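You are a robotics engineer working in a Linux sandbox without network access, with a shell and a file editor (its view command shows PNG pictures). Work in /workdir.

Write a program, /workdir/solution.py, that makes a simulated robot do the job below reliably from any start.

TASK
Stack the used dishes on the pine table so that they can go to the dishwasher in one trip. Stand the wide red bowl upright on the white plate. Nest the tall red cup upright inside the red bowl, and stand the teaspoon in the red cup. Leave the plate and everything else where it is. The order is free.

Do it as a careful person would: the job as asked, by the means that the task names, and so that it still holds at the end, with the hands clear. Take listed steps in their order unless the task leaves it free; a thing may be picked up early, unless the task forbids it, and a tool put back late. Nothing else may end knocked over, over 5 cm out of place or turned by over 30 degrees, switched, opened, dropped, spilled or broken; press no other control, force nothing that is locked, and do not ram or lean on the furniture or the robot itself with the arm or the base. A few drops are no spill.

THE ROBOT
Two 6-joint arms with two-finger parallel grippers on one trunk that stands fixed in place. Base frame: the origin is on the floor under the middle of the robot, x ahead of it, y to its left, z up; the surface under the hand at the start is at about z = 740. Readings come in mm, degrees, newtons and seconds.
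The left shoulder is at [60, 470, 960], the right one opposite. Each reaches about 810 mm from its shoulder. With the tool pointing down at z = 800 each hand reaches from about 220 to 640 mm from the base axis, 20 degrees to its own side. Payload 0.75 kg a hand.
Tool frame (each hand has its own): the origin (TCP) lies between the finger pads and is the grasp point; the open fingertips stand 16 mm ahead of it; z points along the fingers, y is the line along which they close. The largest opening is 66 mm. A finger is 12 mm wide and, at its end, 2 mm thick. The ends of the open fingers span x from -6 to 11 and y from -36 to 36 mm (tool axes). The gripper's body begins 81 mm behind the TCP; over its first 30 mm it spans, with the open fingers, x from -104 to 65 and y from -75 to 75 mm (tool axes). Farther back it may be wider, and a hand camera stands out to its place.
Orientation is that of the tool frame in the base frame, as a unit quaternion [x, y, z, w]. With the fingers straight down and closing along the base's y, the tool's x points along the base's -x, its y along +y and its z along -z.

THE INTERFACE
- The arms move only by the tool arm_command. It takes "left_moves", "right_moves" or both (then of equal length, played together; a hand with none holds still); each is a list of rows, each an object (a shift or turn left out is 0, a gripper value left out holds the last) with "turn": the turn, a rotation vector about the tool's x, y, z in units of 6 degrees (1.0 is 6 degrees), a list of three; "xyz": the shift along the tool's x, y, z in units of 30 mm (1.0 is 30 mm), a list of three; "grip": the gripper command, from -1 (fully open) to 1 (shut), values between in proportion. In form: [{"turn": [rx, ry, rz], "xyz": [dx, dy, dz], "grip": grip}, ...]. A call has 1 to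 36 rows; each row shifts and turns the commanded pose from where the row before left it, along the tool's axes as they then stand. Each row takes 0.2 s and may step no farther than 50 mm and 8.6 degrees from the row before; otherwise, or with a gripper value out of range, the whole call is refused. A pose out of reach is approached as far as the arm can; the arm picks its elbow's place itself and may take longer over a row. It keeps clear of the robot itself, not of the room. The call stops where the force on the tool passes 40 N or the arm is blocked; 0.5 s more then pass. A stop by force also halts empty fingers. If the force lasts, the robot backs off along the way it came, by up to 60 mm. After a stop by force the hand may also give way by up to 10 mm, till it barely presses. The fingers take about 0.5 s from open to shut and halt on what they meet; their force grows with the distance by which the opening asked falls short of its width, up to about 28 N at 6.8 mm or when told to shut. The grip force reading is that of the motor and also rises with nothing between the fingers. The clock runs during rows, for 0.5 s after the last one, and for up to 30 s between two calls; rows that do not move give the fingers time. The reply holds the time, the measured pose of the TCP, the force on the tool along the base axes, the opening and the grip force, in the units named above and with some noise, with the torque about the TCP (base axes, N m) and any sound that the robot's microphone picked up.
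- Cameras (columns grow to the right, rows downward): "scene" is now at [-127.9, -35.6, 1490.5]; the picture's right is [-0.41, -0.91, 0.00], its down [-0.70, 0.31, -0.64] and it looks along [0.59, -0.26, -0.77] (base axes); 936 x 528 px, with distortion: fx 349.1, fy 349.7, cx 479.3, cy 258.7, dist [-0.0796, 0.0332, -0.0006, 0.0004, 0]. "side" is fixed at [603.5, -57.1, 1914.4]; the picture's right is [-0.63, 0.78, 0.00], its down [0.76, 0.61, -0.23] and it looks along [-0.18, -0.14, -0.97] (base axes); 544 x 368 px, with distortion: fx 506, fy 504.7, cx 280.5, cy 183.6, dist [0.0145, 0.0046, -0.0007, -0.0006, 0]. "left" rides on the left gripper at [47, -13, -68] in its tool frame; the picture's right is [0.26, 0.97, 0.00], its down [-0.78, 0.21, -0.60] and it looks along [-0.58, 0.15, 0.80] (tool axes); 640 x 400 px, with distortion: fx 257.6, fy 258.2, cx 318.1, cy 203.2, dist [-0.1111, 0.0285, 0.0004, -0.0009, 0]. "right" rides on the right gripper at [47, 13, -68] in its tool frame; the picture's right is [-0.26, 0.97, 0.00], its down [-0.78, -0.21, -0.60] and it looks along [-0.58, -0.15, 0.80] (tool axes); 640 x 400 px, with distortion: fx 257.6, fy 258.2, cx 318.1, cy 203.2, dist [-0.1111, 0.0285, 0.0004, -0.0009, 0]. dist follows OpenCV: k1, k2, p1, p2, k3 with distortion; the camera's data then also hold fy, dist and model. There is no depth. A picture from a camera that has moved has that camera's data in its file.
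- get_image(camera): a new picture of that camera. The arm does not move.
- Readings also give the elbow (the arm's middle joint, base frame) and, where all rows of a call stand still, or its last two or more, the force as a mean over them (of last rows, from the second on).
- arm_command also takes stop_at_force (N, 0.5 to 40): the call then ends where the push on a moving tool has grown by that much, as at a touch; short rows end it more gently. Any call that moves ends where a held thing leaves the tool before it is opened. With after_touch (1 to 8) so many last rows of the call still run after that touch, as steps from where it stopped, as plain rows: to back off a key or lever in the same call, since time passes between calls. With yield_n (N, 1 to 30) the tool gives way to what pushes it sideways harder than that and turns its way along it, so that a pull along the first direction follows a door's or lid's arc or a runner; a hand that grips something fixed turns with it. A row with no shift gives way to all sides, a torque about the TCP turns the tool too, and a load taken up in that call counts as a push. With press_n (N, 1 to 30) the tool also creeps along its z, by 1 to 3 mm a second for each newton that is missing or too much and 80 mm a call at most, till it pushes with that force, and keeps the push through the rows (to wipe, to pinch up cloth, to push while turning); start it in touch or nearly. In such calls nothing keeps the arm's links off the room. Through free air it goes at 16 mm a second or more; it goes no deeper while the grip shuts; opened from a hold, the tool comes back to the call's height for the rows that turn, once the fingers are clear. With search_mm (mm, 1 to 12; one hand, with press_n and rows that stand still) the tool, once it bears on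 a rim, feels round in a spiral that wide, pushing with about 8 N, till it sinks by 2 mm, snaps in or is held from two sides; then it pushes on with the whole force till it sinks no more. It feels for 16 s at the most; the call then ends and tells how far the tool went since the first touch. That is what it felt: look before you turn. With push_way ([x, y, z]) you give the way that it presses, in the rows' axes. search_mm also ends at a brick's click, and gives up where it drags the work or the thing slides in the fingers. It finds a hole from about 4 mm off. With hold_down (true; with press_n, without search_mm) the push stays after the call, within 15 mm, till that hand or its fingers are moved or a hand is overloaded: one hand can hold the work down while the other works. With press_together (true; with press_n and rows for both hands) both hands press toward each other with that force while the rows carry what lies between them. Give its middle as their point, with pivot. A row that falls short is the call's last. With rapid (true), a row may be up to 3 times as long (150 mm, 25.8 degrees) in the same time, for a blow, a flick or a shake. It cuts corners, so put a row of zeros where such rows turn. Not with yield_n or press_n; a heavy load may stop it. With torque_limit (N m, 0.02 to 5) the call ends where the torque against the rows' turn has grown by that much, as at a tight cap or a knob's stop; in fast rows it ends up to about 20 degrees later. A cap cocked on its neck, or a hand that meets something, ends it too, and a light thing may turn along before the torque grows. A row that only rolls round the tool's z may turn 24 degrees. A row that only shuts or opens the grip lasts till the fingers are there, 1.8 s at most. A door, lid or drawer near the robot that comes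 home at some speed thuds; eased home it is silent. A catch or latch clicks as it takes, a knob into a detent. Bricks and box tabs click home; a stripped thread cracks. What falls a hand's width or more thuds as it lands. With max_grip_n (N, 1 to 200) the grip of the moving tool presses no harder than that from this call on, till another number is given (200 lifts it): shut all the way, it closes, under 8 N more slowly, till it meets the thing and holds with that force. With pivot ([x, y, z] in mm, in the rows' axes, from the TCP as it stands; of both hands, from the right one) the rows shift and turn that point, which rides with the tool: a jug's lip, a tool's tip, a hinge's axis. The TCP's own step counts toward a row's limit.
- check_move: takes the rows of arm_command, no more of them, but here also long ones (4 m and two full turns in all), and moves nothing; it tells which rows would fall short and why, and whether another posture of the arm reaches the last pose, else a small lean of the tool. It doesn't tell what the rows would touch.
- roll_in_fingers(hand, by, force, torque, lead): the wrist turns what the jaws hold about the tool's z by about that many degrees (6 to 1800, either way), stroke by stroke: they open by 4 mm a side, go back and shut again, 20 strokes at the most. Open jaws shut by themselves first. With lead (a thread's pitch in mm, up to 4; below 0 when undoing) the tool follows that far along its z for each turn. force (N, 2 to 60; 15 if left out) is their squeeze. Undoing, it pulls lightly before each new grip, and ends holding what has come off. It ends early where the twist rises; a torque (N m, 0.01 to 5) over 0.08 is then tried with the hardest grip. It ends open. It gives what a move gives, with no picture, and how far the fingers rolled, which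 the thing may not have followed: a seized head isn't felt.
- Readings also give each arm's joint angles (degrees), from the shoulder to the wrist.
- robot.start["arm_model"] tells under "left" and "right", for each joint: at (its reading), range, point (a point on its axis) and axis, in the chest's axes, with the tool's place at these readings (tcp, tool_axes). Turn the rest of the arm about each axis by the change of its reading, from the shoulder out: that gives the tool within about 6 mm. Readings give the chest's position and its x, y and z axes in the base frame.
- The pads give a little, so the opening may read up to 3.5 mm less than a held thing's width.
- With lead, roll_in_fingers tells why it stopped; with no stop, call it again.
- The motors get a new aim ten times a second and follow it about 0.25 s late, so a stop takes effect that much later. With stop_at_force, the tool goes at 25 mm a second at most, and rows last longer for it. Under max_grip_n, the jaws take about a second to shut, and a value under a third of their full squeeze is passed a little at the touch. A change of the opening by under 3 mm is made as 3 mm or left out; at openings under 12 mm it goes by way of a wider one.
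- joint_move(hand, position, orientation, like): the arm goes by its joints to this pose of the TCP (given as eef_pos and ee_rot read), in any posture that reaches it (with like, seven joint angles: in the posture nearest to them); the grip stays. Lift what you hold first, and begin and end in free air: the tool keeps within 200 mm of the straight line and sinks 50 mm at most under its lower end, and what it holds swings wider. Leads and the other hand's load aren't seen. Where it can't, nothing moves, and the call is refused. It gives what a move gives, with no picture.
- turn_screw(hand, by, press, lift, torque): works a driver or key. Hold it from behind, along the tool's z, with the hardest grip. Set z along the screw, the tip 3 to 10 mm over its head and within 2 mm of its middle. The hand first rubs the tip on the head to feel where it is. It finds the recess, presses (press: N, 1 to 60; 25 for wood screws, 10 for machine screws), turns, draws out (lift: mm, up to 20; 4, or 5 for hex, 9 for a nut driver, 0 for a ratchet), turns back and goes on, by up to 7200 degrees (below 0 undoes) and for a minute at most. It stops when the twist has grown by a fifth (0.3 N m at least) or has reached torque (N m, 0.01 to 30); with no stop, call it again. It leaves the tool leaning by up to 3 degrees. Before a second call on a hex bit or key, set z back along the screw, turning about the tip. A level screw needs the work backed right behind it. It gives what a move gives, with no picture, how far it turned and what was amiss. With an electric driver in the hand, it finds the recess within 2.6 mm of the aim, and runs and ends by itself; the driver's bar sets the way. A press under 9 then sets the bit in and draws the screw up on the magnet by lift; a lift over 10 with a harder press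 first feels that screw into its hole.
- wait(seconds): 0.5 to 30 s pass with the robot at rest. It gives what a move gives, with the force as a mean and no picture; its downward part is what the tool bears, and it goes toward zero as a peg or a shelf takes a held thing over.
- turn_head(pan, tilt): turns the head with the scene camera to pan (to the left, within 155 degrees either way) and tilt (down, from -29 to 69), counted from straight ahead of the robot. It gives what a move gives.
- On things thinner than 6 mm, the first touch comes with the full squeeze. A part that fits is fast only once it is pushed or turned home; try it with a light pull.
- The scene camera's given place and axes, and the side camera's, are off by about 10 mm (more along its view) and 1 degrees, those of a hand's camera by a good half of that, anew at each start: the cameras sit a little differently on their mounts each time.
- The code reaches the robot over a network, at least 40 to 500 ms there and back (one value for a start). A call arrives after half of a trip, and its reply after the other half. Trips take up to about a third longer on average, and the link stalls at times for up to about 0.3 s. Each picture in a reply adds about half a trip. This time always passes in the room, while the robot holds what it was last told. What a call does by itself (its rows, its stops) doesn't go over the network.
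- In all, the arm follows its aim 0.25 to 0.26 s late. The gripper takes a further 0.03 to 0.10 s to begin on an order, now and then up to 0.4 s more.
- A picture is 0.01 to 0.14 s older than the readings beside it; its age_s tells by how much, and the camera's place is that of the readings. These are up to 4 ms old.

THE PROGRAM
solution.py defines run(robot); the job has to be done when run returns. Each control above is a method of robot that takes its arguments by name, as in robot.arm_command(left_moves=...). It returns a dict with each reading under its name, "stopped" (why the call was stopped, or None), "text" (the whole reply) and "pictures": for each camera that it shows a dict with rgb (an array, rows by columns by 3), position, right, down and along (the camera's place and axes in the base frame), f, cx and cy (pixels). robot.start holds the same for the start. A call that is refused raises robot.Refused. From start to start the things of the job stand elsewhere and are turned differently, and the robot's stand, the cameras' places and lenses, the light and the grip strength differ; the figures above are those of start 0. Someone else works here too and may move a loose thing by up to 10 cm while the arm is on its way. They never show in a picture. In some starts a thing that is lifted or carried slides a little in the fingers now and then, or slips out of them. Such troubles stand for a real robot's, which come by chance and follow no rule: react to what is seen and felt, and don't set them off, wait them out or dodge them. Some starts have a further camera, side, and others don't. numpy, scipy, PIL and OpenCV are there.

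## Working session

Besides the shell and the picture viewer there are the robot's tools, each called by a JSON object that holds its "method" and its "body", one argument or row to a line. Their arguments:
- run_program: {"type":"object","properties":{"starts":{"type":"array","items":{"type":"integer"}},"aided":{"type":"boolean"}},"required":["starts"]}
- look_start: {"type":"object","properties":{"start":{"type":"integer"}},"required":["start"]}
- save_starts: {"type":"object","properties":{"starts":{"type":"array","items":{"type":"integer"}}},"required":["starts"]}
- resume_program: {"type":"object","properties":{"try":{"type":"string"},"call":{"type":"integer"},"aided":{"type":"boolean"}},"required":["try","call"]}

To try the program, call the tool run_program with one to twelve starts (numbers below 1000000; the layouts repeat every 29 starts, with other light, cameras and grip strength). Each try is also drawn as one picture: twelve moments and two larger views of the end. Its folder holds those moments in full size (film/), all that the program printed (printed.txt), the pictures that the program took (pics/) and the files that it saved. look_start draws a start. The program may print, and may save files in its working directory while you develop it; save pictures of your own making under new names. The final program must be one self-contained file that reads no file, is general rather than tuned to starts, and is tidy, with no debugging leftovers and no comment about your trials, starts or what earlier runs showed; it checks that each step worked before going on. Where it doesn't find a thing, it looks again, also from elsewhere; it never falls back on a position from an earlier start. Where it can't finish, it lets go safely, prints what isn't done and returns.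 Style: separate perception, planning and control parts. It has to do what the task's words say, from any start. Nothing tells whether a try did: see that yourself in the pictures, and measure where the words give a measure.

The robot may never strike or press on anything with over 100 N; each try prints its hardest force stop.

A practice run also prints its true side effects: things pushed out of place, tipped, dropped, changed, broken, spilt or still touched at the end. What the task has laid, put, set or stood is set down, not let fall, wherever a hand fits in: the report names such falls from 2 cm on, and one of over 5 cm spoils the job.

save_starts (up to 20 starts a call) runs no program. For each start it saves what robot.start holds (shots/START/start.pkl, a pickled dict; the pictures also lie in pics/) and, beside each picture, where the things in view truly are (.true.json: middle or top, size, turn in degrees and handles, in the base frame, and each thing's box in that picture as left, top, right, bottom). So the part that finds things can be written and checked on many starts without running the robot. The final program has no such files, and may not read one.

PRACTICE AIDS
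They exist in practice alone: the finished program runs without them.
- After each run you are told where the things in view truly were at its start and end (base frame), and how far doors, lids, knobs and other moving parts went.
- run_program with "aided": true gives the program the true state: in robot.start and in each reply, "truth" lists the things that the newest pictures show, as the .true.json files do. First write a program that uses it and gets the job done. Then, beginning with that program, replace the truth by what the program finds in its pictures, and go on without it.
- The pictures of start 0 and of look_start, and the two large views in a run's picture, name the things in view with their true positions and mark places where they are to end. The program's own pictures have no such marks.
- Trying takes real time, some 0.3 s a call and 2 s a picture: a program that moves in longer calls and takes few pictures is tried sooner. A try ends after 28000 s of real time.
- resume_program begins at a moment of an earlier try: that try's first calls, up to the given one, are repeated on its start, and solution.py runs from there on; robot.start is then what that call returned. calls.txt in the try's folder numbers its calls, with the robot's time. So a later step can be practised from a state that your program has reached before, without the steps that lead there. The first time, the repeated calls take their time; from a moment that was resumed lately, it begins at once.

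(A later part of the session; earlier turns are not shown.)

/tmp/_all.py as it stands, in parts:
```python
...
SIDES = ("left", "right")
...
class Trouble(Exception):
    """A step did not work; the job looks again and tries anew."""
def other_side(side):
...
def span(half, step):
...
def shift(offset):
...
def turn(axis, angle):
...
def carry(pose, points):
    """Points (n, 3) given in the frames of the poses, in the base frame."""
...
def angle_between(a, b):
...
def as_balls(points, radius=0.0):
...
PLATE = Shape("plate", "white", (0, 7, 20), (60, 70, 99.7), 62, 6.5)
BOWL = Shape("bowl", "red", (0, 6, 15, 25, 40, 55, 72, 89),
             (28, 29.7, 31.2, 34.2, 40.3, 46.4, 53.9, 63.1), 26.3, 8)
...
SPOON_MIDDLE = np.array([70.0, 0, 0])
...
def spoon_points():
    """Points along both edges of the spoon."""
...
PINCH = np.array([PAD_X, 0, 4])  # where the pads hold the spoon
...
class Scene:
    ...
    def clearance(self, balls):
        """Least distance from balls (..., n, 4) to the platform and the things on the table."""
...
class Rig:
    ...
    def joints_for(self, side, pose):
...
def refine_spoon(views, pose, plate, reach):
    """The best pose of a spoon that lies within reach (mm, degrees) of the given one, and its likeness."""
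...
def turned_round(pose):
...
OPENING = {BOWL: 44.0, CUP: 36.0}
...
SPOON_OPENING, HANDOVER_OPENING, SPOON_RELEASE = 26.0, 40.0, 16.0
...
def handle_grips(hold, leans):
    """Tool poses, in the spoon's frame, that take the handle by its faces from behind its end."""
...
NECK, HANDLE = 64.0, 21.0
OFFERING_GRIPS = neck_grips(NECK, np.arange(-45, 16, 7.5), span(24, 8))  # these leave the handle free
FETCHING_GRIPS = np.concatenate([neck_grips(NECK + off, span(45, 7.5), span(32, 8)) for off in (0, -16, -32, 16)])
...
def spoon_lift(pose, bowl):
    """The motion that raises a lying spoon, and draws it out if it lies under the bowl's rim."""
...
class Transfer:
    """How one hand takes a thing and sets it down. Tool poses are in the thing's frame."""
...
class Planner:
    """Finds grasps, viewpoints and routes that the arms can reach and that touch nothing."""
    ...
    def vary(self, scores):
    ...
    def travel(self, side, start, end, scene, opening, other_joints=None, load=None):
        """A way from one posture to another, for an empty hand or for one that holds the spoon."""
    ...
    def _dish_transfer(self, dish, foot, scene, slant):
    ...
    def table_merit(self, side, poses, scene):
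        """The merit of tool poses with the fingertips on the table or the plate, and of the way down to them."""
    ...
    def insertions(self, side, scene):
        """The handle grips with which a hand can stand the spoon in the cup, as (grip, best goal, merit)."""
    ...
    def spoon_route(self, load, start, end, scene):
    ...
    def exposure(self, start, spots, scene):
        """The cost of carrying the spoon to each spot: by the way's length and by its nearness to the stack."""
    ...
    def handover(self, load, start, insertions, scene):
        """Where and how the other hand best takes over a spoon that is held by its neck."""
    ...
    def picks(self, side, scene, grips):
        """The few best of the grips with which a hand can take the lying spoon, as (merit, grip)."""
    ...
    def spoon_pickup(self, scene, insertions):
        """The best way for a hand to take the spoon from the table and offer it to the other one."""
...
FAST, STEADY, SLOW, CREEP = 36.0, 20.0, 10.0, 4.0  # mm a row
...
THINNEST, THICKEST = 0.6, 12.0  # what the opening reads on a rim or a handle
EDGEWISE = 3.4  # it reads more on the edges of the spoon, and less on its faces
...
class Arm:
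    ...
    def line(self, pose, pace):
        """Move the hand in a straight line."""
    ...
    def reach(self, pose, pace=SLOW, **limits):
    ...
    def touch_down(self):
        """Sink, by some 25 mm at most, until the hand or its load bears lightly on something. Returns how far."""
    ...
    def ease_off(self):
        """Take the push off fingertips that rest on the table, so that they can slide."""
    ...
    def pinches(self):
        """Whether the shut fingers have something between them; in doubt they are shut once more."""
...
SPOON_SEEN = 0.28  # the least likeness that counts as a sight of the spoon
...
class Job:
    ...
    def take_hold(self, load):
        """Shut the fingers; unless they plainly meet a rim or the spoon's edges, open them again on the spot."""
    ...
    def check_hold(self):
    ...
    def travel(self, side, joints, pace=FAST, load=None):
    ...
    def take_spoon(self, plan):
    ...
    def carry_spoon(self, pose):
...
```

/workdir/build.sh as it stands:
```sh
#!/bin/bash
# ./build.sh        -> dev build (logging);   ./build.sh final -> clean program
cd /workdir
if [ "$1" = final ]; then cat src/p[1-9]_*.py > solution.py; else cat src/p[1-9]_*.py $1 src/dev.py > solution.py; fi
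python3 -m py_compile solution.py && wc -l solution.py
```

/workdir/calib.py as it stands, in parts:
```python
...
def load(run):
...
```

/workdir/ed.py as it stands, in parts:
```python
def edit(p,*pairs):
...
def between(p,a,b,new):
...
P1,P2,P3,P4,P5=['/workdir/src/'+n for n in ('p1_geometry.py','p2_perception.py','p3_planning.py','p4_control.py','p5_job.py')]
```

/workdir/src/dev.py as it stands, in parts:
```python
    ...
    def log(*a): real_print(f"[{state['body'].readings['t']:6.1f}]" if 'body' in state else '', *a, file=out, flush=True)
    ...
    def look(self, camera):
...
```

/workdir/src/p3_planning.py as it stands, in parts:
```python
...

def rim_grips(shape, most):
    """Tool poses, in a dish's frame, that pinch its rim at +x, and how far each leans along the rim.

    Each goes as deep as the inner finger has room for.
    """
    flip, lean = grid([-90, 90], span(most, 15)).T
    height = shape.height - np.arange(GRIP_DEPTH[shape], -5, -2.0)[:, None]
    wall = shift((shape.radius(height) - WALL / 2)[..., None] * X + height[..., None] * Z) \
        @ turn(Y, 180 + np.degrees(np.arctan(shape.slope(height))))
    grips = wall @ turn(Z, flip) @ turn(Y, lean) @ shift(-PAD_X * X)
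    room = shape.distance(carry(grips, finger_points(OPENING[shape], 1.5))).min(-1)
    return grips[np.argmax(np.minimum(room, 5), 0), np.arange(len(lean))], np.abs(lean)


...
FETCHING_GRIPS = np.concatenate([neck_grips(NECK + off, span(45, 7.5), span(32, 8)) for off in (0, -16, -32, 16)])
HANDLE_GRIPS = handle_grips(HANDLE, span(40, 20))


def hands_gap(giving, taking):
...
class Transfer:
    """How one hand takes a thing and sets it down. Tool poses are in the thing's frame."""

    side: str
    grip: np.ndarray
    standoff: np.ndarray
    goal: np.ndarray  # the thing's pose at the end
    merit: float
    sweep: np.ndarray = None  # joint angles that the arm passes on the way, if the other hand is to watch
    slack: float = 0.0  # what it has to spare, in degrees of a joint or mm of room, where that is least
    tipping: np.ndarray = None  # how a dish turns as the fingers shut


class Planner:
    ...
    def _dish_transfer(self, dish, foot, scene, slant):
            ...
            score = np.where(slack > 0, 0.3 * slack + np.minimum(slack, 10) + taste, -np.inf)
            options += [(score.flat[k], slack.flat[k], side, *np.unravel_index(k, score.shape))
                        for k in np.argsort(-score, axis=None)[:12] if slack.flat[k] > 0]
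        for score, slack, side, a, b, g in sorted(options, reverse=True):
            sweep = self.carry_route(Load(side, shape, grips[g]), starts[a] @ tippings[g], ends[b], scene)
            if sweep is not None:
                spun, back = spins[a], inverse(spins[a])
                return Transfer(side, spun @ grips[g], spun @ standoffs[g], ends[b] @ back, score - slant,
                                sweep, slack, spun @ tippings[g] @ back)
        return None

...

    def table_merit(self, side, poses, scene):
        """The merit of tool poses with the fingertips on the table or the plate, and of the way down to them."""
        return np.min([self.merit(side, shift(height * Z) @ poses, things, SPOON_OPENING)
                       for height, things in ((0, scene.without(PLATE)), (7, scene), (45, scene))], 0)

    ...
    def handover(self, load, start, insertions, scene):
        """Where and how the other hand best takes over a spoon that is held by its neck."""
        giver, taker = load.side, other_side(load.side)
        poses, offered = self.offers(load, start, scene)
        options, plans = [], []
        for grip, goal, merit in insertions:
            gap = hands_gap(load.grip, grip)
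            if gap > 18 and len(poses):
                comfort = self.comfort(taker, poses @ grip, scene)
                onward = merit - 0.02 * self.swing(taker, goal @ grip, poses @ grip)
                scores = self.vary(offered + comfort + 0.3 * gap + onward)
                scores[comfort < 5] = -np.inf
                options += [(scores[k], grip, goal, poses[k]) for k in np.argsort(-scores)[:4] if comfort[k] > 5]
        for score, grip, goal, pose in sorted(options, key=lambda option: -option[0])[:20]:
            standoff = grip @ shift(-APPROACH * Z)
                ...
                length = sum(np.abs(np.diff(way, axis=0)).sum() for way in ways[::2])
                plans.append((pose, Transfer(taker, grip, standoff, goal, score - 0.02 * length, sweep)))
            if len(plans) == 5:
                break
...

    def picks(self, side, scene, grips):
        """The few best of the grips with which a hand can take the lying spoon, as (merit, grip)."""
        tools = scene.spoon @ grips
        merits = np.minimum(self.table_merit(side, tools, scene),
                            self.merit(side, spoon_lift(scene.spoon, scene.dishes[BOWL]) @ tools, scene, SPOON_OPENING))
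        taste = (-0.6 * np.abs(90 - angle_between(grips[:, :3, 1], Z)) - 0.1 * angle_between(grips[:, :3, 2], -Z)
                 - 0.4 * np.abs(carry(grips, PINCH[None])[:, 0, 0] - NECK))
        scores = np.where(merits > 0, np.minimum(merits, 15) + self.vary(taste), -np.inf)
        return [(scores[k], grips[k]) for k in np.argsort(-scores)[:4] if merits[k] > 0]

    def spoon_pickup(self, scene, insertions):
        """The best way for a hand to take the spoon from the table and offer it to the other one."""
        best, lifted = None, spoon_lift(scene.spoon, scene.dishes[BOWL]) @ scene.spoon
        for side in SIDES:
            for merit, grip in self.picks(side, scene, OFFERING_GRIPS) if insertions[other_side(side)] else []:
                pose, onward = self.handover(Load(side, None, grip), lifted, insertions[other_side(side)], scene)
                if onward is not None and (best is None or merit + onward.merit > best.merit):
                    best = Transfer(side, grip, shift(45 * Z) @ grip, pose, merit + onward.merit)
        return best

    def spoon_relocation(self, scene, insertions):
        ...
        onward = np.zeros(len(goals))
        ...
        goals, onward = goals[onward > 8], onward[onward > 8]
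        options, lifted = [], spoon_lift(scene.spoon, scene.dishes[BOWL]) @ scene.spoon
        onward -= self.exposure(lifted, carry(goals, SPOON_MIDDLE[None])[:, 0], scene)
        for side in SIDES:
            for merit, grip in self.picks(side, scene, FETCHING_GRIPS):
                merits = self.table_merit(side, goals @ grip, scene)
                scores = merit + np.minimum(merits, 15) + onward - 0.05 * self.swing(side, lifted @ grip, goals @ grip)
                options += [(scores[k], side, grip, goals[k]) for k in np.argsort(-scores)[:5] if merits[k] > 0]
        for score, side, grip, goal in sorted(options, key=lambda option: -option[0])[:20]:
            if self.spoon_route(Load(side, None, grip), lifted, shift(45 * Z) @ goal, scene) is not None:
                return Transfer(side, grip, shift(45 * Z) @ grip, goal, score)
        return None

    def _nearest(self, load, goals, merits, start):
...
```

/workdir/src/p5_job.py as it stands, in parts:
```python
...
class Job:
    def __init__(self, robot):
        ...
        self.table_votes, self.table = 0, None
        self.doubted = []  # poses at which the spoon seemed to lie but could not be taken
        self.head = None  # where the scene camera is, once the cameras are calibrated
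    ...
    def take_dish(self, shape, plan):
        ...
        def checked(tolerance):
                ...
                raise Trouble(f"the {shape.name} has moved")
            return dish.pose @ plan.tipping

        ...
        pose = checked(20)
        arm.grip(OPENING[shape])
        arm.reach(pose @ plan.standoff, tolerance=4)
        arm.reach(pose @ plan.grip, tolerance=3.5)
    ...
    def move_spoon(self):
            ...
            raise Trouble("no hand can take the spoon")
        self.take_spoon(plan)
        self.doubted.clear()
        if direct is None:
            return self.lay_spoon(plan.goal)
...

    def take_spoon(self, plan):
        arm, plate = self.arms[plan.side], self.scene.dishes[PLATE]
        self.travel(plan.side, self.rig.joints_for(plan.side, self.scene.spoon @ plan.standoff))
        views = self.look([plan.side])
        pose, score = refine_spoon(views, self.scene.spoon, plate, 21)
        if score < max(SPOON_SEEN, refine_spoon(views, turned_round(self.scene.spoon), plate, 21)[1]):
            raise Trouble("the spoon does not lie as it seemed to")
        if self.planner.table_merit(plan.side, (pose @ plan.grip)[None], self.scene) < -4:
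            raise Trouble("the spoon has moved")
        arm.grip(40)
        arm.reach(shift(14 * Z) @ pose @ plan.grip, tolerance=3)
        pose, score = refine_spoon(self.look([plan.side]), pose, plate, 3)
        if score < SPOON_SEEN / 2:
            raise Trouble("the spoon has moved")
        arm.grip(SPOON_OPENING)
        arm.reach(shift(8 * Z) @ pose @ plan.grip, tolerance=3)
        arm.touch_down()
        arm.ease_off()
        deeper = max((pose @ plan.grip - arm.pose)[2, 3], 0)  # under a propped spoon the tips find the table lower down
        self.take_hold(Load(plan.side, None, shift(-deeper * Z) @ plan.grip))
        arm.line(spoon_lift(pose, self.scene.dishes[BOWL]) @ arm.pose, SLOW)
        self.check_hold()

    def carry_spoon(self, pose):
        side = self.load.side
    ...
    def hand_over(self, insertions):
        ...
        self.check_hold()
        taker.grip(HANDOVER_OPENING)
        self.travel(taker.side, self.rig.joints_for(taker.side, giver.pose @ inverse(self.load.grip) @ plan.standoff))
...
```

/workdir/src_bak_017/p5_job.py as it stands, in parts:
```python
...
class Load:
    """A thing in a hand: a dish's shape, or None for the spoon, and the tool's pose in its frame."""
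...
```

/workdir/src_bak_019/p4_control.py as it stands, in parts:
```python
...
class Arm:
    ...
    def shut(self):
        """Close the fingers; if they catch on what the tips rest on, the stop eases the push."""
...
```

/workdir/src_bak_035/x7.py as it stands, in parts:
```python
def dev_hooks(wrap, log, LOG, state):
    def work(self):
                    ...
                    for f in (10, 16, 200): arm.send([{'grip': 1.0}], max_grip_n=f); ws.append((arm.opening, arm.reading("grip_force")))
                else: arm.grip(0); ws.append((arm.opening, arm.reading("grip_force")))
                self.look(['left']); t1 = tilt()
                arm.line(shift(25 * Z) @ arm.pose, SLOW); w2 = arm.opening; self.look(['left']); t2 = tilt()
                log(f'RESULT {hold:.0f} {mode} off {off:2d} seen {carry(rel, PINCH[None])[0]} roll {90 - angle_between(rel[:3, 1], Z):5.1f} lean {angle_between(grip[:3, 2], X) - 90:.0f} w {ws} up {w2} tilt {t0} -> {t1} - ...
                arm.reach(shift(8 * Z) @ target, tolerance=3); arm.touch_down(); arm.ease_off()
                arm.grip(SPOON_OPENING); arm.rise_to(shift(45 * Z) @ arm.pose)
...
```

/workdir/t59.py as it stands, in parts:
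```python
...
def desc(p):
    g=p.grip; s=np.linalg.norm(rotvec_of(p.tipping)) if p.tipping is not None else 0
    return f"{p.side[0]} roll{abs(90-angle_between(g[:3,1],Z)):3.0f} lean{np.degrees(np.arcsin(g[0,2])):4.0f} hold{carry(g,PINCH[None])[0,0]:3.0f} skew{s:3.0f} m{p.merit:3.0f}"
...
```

```bash
cd /workdir && cp -r src src_bak_039 && cat ed.py && python3 - <<'E'
from ed import *
edit(P3,
('''    tipping: np.ndarray = None  # how a dish turns as the fingers shut
''','''    turning: np.ndarray = None  # how the thing turns, in its own frame, as the fingers shut
'''),
('''    def picks(self, side, scene, grips):
        """The few best of the grips with which a hand can take the lying spoon, as (merit, grip)."""
        tools = scene.spoon @ grips
        merits = np.minimum(self.table_merit(side, tools, scene),
                            self.merit(side, spoon_lift(scene.spoon, scene.dishes[BOWL]) @ tools, scene, SPOON_OPENING))
        taste = (-0.6 * np.abs(90 - angle_between(grips[:, :3, 1], Z)) - 0.1 * angle_between(grips[:, :3, 2], -Z)
                 - 0.4 * np.abs(carry(grips, PINCH[None])[:, 0, 0] - NECK))
        scores = np.where(merits > 0, np.minimum(merits, 15) + self.vary(taste), -np.inf)
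        return [(scores[k], grips[k]) for k in np.argsort(-scores)[:4] if merits[k] > 0]
''','''    def picks(self, side, scene, grips):
        """The few best of the grips with which a hand can take the lying spoon; each ends with the spoon lifted.

        The fingers may stand askew to it, so that it turns on the table as they shut.
        """
        grips, skews = np.tile(grips, (len(SKEWS), 1, 1)), np.repeat(SKEWS, len(grips))
        holds = carry(grips, PINCH[None])[:, 0]
        turnings = shift(holds) @ turn(Z, skews) @ shift(-holds)
        taken = scene.spoon @ turnings
        lifted = spoon_lift(scene.spoon, scene.dishes[BOWL]) @ taken
        merits = np.minimum(self.table_merit(side, taken @ grips, scene),
                            self.merit(side, lifted @ grips, scene, SPOON_OPENING))
        merits[(skews != 0) & (scene.clearance(as_balls(carry(taken, spoon_points()))) < 20)] = -1
        taste = (-0.8 * np.abs(90 - angle_between(grips[:, :3, 1], Z)) - 0.1 * angle_between(grips[:, :3, 2], -Z)
                 - 0.4 * np.abs(holds[:, 0] - NECK) - 0.3 * np.abs(skews))
        scores = np.where(merits > 0, np.minimum(merits, 15) + self.vary(taste), -np.inf)
        return [Transfer(side, grips[k], shift(45 * Z) @ grips[k], lifted[k], scores[k], turning=turnings[k])
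                for k in np.argsort(-scores)[:4] if merits[k] > 0]
'''),
('''        best, lifted = None, spoon_lift(scene.spoon, scene.dishes[BOWL]) @ scene.spoon
        for side in SIDES:
            for merit, grip in self.picks(side, scene, OFFERING_GRIPS) if insertions[other_side(side)] else []:
                pose, onward = self.handover(Load(side, None, grip), lifted, insertions[other_side(side)], scene)
                if onward is not None and (best is None or merit + onward.merit > best.merit):
                    best = Transfer(side, grip, shift(45 * Z) @ grip, pose, merit + onward.merit)
        return best
''','''        plans = []
        for side in SIDES:
            for pick in self.picks(side, scene, OFFERING_GRIPS) if insertions[other_side(side)] else []:
                pose, onward = self.handover(Load(side, None, pick.grip), pick.goal, insertions[other_side(side)], scene)
                if onward is not None:
                    plans.append(replace(pick, goal=pose, merit=pick.merit + onward.merit))
        return max(plans, key=lambda plan: plan.merit, default=None)
'''),
('''        options, lifted = [], spoon_lift(scene.spoon, scene.dishes[BOWL]) @ scene.spoon
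        onward -= self.exposure(lifted, carry(goals, SPOON_MIDDLE[None])[:, 0], scene)
        for side in SIDES:
            for merit, grip in self.picks(side, scene, FETCHING_GRIPS):
                merits = self.table_merit(side, goals @ grip, scene)
                scores = merit + np.minimum(merits, 15) + onward - 0.05 * self.swing(side, lifted @ grip, goals @ grip)
                options += [(scores[k], side, grip, goals[k]) for k in np.argsort(-scores)[:5] if merits[k] > 0]
        for score, side, grip, goal in sorted(options, key=lambda option: -option[0])[:20]:
            if self.spoon_route(Load(side, None, grip), lifted, shift(45 * Z) @ goal, scene) is not None:
                return Transfer(side, grip, shift(45 * Z) @ grip, goal, score)
        return None
''','''        onward -= self.exposure(scene.spoon, carry(goals, SPOON_MIDDLE[None])[:, 0], scene)
        options = []
        for side in SIDES:
            for pick in self.picks(side, scene, FETCHING_GRIPS):
                merits = self.table_merit(side, goals @ pick.grip, scene)
                swing = self.swing(side, pick.goal @ pick.grip, goals @ pick.grip)
                scores = pick.merit + np.minimum(merits, 15) + onward - 0.05 * swing
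                options += [(scores[k], pick, goals[k]) for k in np.argsort(-scores)[:5] if merits[k] > 0]
        for score, pick, goal in sorted(options, key=lambda option: -option[0])[:20]:
            if self.spoon_route(Load(pick.side, None, pick.grip), pick.goal, shift(45 * Z) @ goal, scene) is not None:
                return replace(pick, goal=goal, merit=score)
        return None
'''),
('''HANDLE_GRIPS = handle_grips(HANDLE, span(40, 20))
''','''HANDLE_GRIPS = handle_grips(HANDLE, span(40, 20))
SKEWS = span(32, 16)
'''))
E
sed -i 's/plan\.tipping/plan.turning/g' src/p5_job.py; sed -i 's/p\.tipping/p.turning/g' t58.py t59.py
(python3 t59.py 0 > /tmp/a0 & python3 t59.py 1 > /tmp/a1; wait; sort -n /tmp/a0 /tmp/a1 )
```

```text
def edit(p,*pairs):
    s=open(p).read()
    for a,b in pairs:
        assert s.count(a)==1,(s.count(a),a)
        s=s.replace(a,b)
    open(p,'w').write(s)
def between(p,a,b,new):
    s=open(p).read(); i=s.index(a); j=s.index(b,i) if b else len(s)
    open(p,'w').write(s[:i]+new+s[j:])
P1,P2,P3,P4,P5=['/workdir/src/'+n for n in ('p1_geometry.py','p2_perception.py','p3_planning.py','p4_control.py','p5_job.py')]
 0 sp[269. -46.]  -169 l roll  0 lean   0 hold 64 skew  0 m 46 3.1s
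 1 sp[297. 295.]    36 l roll  0 lean  -7 hold 64 skew  0 m  9 2.5s
 2 sp[277.  72.]    88 l roll  0 lean -15 hold 64 skew 32 m 39 4.5s
 3 sp[319. 227.]   -10 l roll  0 lean   0 hold 64 skew  0 m 47 2.8s
 4 sp[325. 164.]   133 l roll  0 lean   0 hold 64 skew  0 m 53 2.6s
 5 sp[484. 187.]    12 l roll  0 lean   0 hold 64 skew  0 m 57 2.9s
 6 sp[276. 181.]  -159 l roll  0 lean   0 hold 64 skew  0 m 52 2.8s
 7 sp[320. 210.]   -62 l roll  0 lean   0 hold 64 skew  0 m 53 2.8s
 8 sp[349. 278.]    18 l roll  0 lean  -7 hold 64 skew  0 m 41 2.3s
 9 sp[310.  73.]  -143 l roll  0 lean   0 hold 64 skew  0 m 50 3.0s
10 sp[376. 142.]    -9 l roll  0 lean   0 hold 64 skew  0 m 52 2.6s
11 sp[377. 226.]  -179 l roll  0 lean   0 hold 64 skew  0 m 40 2.9s
12 sp[484.  59.]   106 l roll  0 lean -38 hold 64 skew  0 m 53 2.9s
13 sp[588. 218.]   -54 l roll  0 lean  15 hold 64 skew  0 m 16 2.9s
14 sp[391. 343.]   -81 l roll  0 lean   0 hold 64 skew  0 m 20 2.4s
15 sp[477.  43.]   148 l roll  0 lean -22 hold 64 skew  0 m 47 3.0s
16 sp[424. 257.]   -79 l roll  0 lean   0 hold 64 skew  0 m 32 2.3s
17 sp[312.  53.]  -135 l roll  0 lean   0 hold 64 skew  0 m 54 2.6s
18 sp[363.  46.]    42 l roll  0 lean   0 hold 64 skew  0 m 58 3.1s
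19 sp[305. 106.]    33 l roll  0 lean  -7 hold 64 skew  0 m 58 4.4s
20 sp[294. 286.]   110 l roll  0 lean   0 hold 64 skew  0 m  2 2.6s
21 sp[372. 199.]   109 l roll  0 lean   0 hold 64 skew  0 m 51 2.5s
22 sp[337. 155.]   123 l roll  0 lean   0 hold 64 skew  0 m 45 2.6s
23 sp[385. 245.]  -103 l roll  0 lean   0 hold 64 skew  0 m 34 2.4s
24 sp[349.  47.]   -88 l roll  0 lean   0 hold 64 skew  0 m 53 2.6s
25 sp[322.  79.]    89 l roll  0 lean   0 hold 64 skew  0 m 52 5.2s
26 sp[670. 214.]    95 l roll  0 lean -45 hold 64 skew 32 m -2 2.1s
27 sp[353.  57.]    59 l roll  0 lean   0 hold 64 skew  0 m 57 2.8s
28 sp[272. 359.]   -88 l roll  0 lean -22 hold 64 skew 32 m 14 2.3s
```

```bash
cd /workdir && python3 - <<'E'
from ed import *
between(P3,'    def picks(self, side, scene, grips):','    def spoon_pickup(','''    def picks(self, side, scene, grips):
        """The few best of the grips with which a hand can take the lying spoon; each ends with the spoon lifted.

        The fingers may stand askew to it, wider open, so that it turns on the table as they shut.
        """
        holds, plans = carry(grips, PINCH[None])[:, 0], []
        taste = (-0.8 * np.abs(90 - angle_between(grips[:, :3, 1], Z)) - 0.1 * angle_between(grips[:, :3, 2], -Z)
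                 - 0.4 * np.abs(holds[:, 0] - NECK))
        for skew in span(32, 16):
            turnings, opening = shift(holds) @ turn(Z, skew) @ shift(-holds), SPOON_OPENING + 0.3 * abs(skew)
            taken = scene.spoon @ turnings
            lifted = spoon_lift(scene.spoon, scene.dishes[BOWL]) @ taken
            merits = np.minimum(self.table_merit(side, taken @ grips, scene, opening),
                                self.merit(side, lifted @ grips, scene, SPOON_OPENING))
            if skew:
                merits[scene.clearance(as_balls(carry(taken, spoon_points()))) < 15] = 0
            scores = np.minimum(merits, 15) + self.vary(taste) - 0.3 * abs(skew)
            plans += [Transfer(side, grips[k], shift(45 * Z) @ grips[k], lifted[k], scores[k], opening, turnings[k])
                      for k in np.flatnonzero(merits > 0)]
        return sorted(plans, key=lambda plan: -plan.merit)[:4]

''')
edit(P3,('SKEWS = span(32, 16)\n',''),
('''    merit: float
    sweep: np.ndarray = None  # joint angles that the arm passes on the way, if the other hand is to watch
    slack: float = 0.0  # what it has to spare, in degrees of a joint or mm of room, where that is least
    turning: np.ndarray = None  # how the thing turns, in its own frame, as the fingers shut
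''','''    merit: float
    opening: float  # of the fingers, as they come
    turning: np.ndarray = None  # how the thing turns, in its own frame, as they shut
    sweep: np.ndarray = None  # joint angles that the arm passes on the way, if the other hand is to watch
    slack: float = 0.0  # what it has to spare, in degrees of a joint or mm of room, where that is least
'''),
('''                                sweep, slack, spun @ tippings[g] @ back)''','''                                OPENING[shape], spun @ tippings[g] @ back, sweep, slack)'''),
('''                plans.append((pose, Transfer(taker, grip, standoff, goal, score - 0.02 * length, sweep)))
''','''                plan = Transfer(taker, grip, standoff, goal, score - 0.02 * length, HANDOVER_OPENING, sweep=sweep)
                plans.append((pose, plan))
'''),
('''    def table_merit(self, side, poses, scene):''','''    def table_merit(self, side, poses, scene, opening=SPOON_OPENING):'''),
('''poses, things, SPOON_OPENING)''','''poses, things, opening)'''),
('''                pose, onward = self.handover(Load(side, None, pick.grip), pick.goal, insertions[other_side(side)], scene)
''','''                load = Load(side, None, pick.grip)
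                pose, onward = self.handover(load, pick.goal, insertions[other_side(side)], scene)
'''))
between(P5,'    def take_spoon(self, plan):','    def carry_spoon(','''    def take_spoon(self, plan):
        arm, plate, grip = self.arms[plan.side], self.scene.dishes[PLATE], plan.turning @ plan.grip
        self.travel(plan.side, self.rig.joints_for(plan.side, self.scene.spoon @ plan.turning @ plan.standoff))
        views = self.look([plan.side])
        pose, score = refine_spoon(views, self.scene.spoon, plate, 21)
        if score < max(SPOON_SEEN, refine_spoon(views, turned_round(self.scene.spoon), plate, 21)[1]):
            raise Trouble("the spoon does not lie as it seemed to")
        if self.planner.table_merit(plan.side, (pose @ grip)[None], self.scene, plan.opening) < -4:
            raise Trouble("the spoon has moved")
        arm.grip(plan.opening + 14)
        arm.reach(shift(14 * Z) @ pose @ grip, tolerance=3)
        pose, score = refine_spoon(self.look([plan.side]), pose, plate, 3)
        if score < SPOON_SEEN / 2:
            raise Trouble("the spoon has moved")
        arm.grip(plan.opening)
        arm.reach(shift(8 * Z) @ pose @ grip, tolerance=3)
        arm.touch_down()
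        arm.ease_off()
        deeper = max((pose @ grip - arm.pose)[2, 3], 0)  # under a propped spoon the tips find the table lower down
        self.take_hold(Load(plan.side, None, shift(-deeper * Z) @ plan.grip))
        arm.line(spoon_lift(pose, self.scene.dishes[BOWL]) @ arm.pose, SLOW)
        self.check_hold()

''')
edit(P5,('''        self.take_spoon(plan)
        self.doubted.clear()
''','''        self.take_spoon(plan)
'''),
('''        arm.grip(0)
        if not (arm.pinches() and (THINNEST if load.shape else EDGEWISE) < arm.opening < THICKEST):
''','''        arm.grip(0)
        if arm.pinches() and load.shape is None:
            self.doubted.clear()
        if not (THINNEST if load.shape else EDGEWISE) < arm.opening < THICKEST:
'''),
('''        arm.grip(OPENING[shape])
        arm.reach(pose @ plan.standoff, tolerance=4)''','''        arm.grip(plan.opening)
        arm.reach(pose @ plan.standoff, tolerance=4)'''),
('taker.grip(HANDOVER_OPENING)','taker.grip(plan.opening)'),
('poses at which the spoon seemed to lie but could not be taken','poses at which the spoon seemed to lie but was not felt'))
E
(python3 t59.py 0 > /tmp/a0 & python3 t59.py 1 > /tmp/a1; wait; sort -n /tmp/a0 /tmp/a1 | grep -v "skew  0"); cat src/dev.py; cat src/x7.py
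```

```text
 2 sp[277.  72.]    88 l roll  0 lean -15 hold 64 skew 32 m 39 5.1s
26 sp[670. 214.]    95 l roll  0 lean -45 hold 64 skew 32 m -2 2.3s
28 sp[272. 359.]   -88 l roll  0 lean -22 hold 64 skew 32 m 14 2.5s


# ---------------- development wrapper (not part of the final program) ----------------
import pickle, sys, traceback, time as _time
_run = run
def run(robot):
    np.set_printoptions(suppress=True, precision=1, linewidth=220)
    out = open('out.txt', 'w'); G = globals(); LOG = []; state = {}
    real_print = print
    def log(*a): real_print(f"[{state['body'].readings['t']:6.1f}]" if 'body' in state else '', *a, file=out, flush=True)
    G['log'] = log
    G['print'] = lambda *a: (real_print(*a), log('PRINT', *a))
    def wrap(owner, name, after=None, before=None):
        f = getattr(owner, name) if not isinstance(owner, dict) else owner[name]
        def g(*a, **k):
            if before: before(*a, **k)
            r = f(*a, **k)
            if after: after(r, *a, **k)
            return r
        if isinstance(owner, dict): owner[name] = g
        else: setattr(owner, name, g)
    wrap(Body, '__init__', after=lambda r, s, *a: state.update(body=s))
    def look(self, camera):
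        r = self.robot.get_image(camera=camera); picture = r['pictures'][camera]
        view = View(camera, picture, self.arms[camera].joints if camera in SIDES else None); self.place(view)
        view.n = len(LOG); state['truth'] = r.get('truth')
        pic = {k: v for k, v in picture.items() if k != 'rgb'}
        LOG.append(dict(cam=camera, pic=pic, png=cv2.imencode('.png', np.asarray(picture['rgb'])[:, :, ::-1])[1], q={s: a.joints for s, a in self.arms.items()}, w={s: a.opening for s, a in self.arms.items()},
                        truth=r.get('truth'), state=self.rig.state.copy(), info=self.rig.information.copy(), t=self.readings['t']))
        return view
    Body.look = look
    def fitted(r, rig, views, dishes, *a, **k):
        tr = {t['name'].split()[-1]: t for t in state.get('truth') or []}
        txt = ''
        for d, c in zip(*r):
            txt += f" | {d.shape.name} {d.foot} t{d.tilt:.1f} {c[0]:.0f}/{c[1]:.0f}"
            if d.shape.name in tr: t = tr[d.shape.name]; txt += f" err{d.pose[:3, 3] + d.pose[:3, 2] * d.shape.height / 2 - t['centre']} T{t.get('tilt')}"
        log('   fit', [(v.camera[0] + str(v.n)) for v in views], 'L' if rig.state is not state.get('old') else '-', txt); state['old'] = rig.state
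        for v in views: LOG[v.n].update(pose=v.pose, dishes=[(d.shape.name, d.pose) for d in r[0]], guess=[(d.shape.name, d.pose, d.doubt) for d in dishes])
    wrap(Rig, 'fit', after=fitted)
    def moved(r, arm, way, pace):
        aim = arm.body.rig.hand_pose(arm.side, arm.command - arm.trim); m = inverse(aim) @ arm.pose
        log(f"      {arm.side[0]} pace{pace:.0f} at", arm.pose[:3, 3], 'off', arm.pose[:3, 3] - aim[:3, 3], f"{np.linalg.norm(rotvec_of(m)):.1f}deg", 'F', arm.reading('contact_force'), 'w', arm.opening)
    wrap(Arm, 'follow', after=moved)
    wrap(Arm, 'grip', after=lambda r, arm, w, **k: log(f"   {arm.side} grip {w} ->", arm.opening, arm.reading('grip_force'), arm.pose[:3, 3], 'F', arm.reading('contact_force')))
    def spoon_txt(pose):
        t = [t for t in state.get('truth') or [] if t['name'] == 'teaspoon']
        c = carry(pose, np.array([[70, 0, 7.]]))[0]
        return f"{c} yaw {np.degrees(np.arctan2(pose[1, 0], pose[0, 0])):.0f} z {carry(pose, spoon_points())[:, 2].min():.0f}" + (f" err{c - t[0]['centre']} T{t[0]['yaw'], t[0]['tilt'], t[0]['foot_top_z']}" if t else '')
    def mark(views, pose):
        for v in views: LOG[v.n].update(spoon=pose, pose=v.pose)
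    def found(r, views, *a):
        if r[0] is not None and sys._getframe(2).f_code.co_name not in ('find_spoon', '<genexpr>', '<listcomp>'): log('   spoon', [(v.camera[0] + str(v.n)) for v in views], f'{r[1]:.2f}', spoon_txt(r[0])); mark(views, r[0])
    wrap(G, 'find_spoon', after=found); wrap(G, 'refine_spoon', after=found)
    def heldf(r, views, tool, grip, *a):
        log('   held', [(v.camera[0] + str(v.n)) for v in views], f'{r[1]:.2f}', spoon_txt(tool @ inverse(r[0])), 'change', rotvec_of(grip @ inverse(r[0])), 'hold', carry(r[0], PINCH[None])[0]); mark(views, tool @ inverse(r[0]))
        for v in views: LOG[v.n].update(tool=tool, grip=grip)
    wrap(G, 'find_held_spoon', after=heldf)
    wrap(G, 'floor_cover', after=lambda r, v, cup: log('   within', [v.camera[0] + str(v.n)], r and round(r, 2), f'off axis {angle_between(v.eye - cup.foot - 146 * Z, Z):.0f}'))
    wrap(Arm, 'touch_down', after=lambda r, arm: log('   touch', arm.pose[:3, 3], arm.reading('contact_force'), 'tips', carry(arm.pose, finger_points(arm.opening))[:, 2].min().round(1)))
    wrap(Trouble, '__init__', before=lambda s, *a: log('TROUBLE', *a))
    for name in [n for n in vars(Job) if callable(vars(Job)[n]) and not n.startswith('_') and n not in ('look', 'travel', 'see_dishes', 'check_hold', 'take_hold', 'holds', 'part_hands', 'seen_grip')]:
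        wrap(Job, name, before=lambda s, *a, name=name, **k: log(name, *[getattr(x, 'name', x) for x in a if isinstance(x, (str, Shape, int, float))]))
    if 'dev_hooks' in G: G['dev_hooks'](wrap, log, LOG, state)
    t0 = _time.time()
    try: _run(robot)
    except Exception: log(traceback.format_exc()); real_print('CRASH', traceback.format_exc()[-900:])
    finally:
        log('real time', round(_time.time() - t0), 'pictures', len(LOG))
        pickle.dump(dict(log=LOG, model=robot.start['arm_model'], chest=robot.start['chest position']), open('log.pkl', 'wb'))

ROUNDS = 16
def dev_hooks(wrap, log, LOG, state):
    """Practice set-up: lay the spoon into the plate first, and seat the bowl beside it."""
    first = Job.next_step; stage = {'n': 0}
    def onto_plate(self):
        pl = self.scene.dishes[PLATE]; P = self.planner; best = None
        rows = np.array([[*(pl.foot[:2] + 52 * np.array([np.cos(a), np.sin(a)])), np.degrees(a) + d] for a in np.radians(np.arange(0, 360, 15)) for d in (90, -90)])
        goals = lying_spoon(rows, pl)
        for side in SIDES:
            for merit, grip in P.picks(side, self.scene, FETCHING_GRIPS):
                m = P.table_merit(side, goals @ grip, self.scene)
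                sc = np.where(m > 0, merit + np.minimum(m, 8) - 0.03 * P.swing(side, self.scene.spoon @ grip, goals @ grip), -999)
                k = np.argmax(sc)
                if best is None or sc[k] > best.merit: best = Transfer(side, grip, shift(45 * Z) @ grip, goals[k], sc[k])
        log('SETUP', best.merit, best.goal[:3, 3])
        self.take_spoon(best); self.lay_spoon(best.goal); stage['n'] = 1
    def next_step(self):
        step = first(self)
        if stage['n'] == 0: return lambda: onto_plate(self)
        if stage['n'] == 1:
            if not self.scene.seated(BOWL): return partial(self.move_dish, BOWL)
            stage['n'] = 2
        return step
    Job.next_step = next_step
```

```bash
cd /workdir && cat > src/x8.py <<'E'

ROUNDS = 10
def dev_hooks(wrap, log, LOG, state):
    """Practice: force the far-reach grips."""
    plain = Planner.dish_transfer; rg = rim_grips; G = globals()
    def forced(self, dish, foot, scene):
        p = None
        if dish.shape is BOWL: p = self._dish_transfer(dish, foot, scene, 26)
        else:
            def only(shape, most):
                g, l = rg(shape, most); return g[l > 40], l[l > 40]
            G['rim_grips'] = only
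            try: p = self._dish_transfer(dish, foot, scene, 0)
            finally: G['rim_grips'] = rg
        log('FORCED', dish.shape.name, p is not None and (p.slack, dish.shape.height - p.grip[2, 3]))
        return replace(p, slack=50) if p else plain(self, dish, foot, scene)
    Planner.dish_transfer = forced
E
./build.sh src/x8.py
```

```text
2299 solution.py
```

{"method": "run_program", "body": {
  "starts": [55,31,57],
  "aided": true
}}

```text
start 55: the program ran to its end; ended at 369 s after 300 calls; force stops 0; side effects: none; picture: runs/040_start55/film.png
truly, at the start (base frame, mm): red bowl middle [694.0, -168.0, 785.0], turned -7.0 degrees; side plate middle [429.0, -20.0, 750.0], turned -145.0 degrees; red cup middle [558.0, -289.0, 813.0], turned -6.0 degrees; teaspoon middle [670.0, 214.0, 747.0], turned 95.0 degrees
truly, at the end (base frame, mm): red bowl middle [432.0, -17.0, 791.0], turned 16.0 degrees; side plate middle [429.0, -20.0, 750.0], turned -145.0 degrees; red cup middle [434.0, -17.0, 840.0], turned -6.0 degrees; teaspoon middle [448.0, -11.0, 839.0], turned -155.0 degrees
Trying again: the bowl is not in sight
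Trying again: the bowl has moved
Trying again: the left hand has no good grip
Trying again: the left hand has no good grip
Done: the bowl is on the plate, the cup in the bowl and the spoon in the cup.

start 31: the program ran to its end; ended at 465 s after 315 calls; force stops 0; side effects: none; picture: runs/040_start31/film.png
truly, at the start (base frame, mm): red bowl middle [587.0, -100.0, 785.0], turned -85.0 degrees; side plate middle [320.0, -115.0, 750.0], turned -180.0 degrees; red cup middle [499.0, -239.0, 813.0], turned 36.0 degrees; teaspoon middle [277.0, 72.0, 747.0], turned 88.0 degrees
truly, at the end (base frame, mm): red bowl middle [321.0, -111.0, 791.0], turned -147.0 degrees; side plate middle [320.0, -115.0, 750.0], turned 180.0 degrees; red cup middle [321.0, -113.0, 840.0], turned 47.0 degrees; teaspoon middle [222.0, 94.0, 746.0], turned 27.0 degrees
Trying again: the bowl is not in sight
Trying again: the left hand has no good grip
Trying again: the left hand has no good grip
Trying again: the left hand has no good grip
Trying again: the left hand has no good grip
Trying again: the left hand has no good grip
Trying again: the left hand has no good grip
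Trying again: the left arm stopped: stopped in row 5 (left hand): the held thing left the tool; the commanded pose is now the measured one
Not done: standing the spoon in the cup.

start 57: the program ran to its end; ended at 527 s after 349 calls; force stops 0; side effects: none; picture: runs/040_start57/film.png
truly, at the start (base frame, mm): red bowl middle [617.0, 172.0, 785.0], turned -137.0 degrees; side plate middle [312.0, 38.0, 750.0], turned 88.0 degrees; red cup middle [541.0, -93.0, 813.0], turned -37.0 degrees; teaspoon middle [272.0, 359.0, 747.0], turned -88.0 degrees; sponge middle [655.0, 360.0, 756.0]
truly, at the end (base frame, mm): red bowl middle [314.0, 36.0, 791.0], turned -128.0 degrees; side plate middle [312.0, 38.0, 750.0], turned 88.0 degrees; red cup middle [534.0, -152.0, 813.0], turned -91.0 degrees; teaspoon middle [216.0, 347.0, 747.0], turned -67.0 degrees
Trying again: the spoon does not lie as it seemed to
Trying again: the left hand has no good grip
Trying again: the left hand has no good grip
Trying again: the left hand has no good grip
Trying again: the left arm stopped: stopped in row 5 (left hand): the held thing left the tool; the commanded pose is now the measured one
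Trying again: the left arm stopped: out of reach
Not done: nesting the cup upright in the bowl; standing the spoon in the cup.
```

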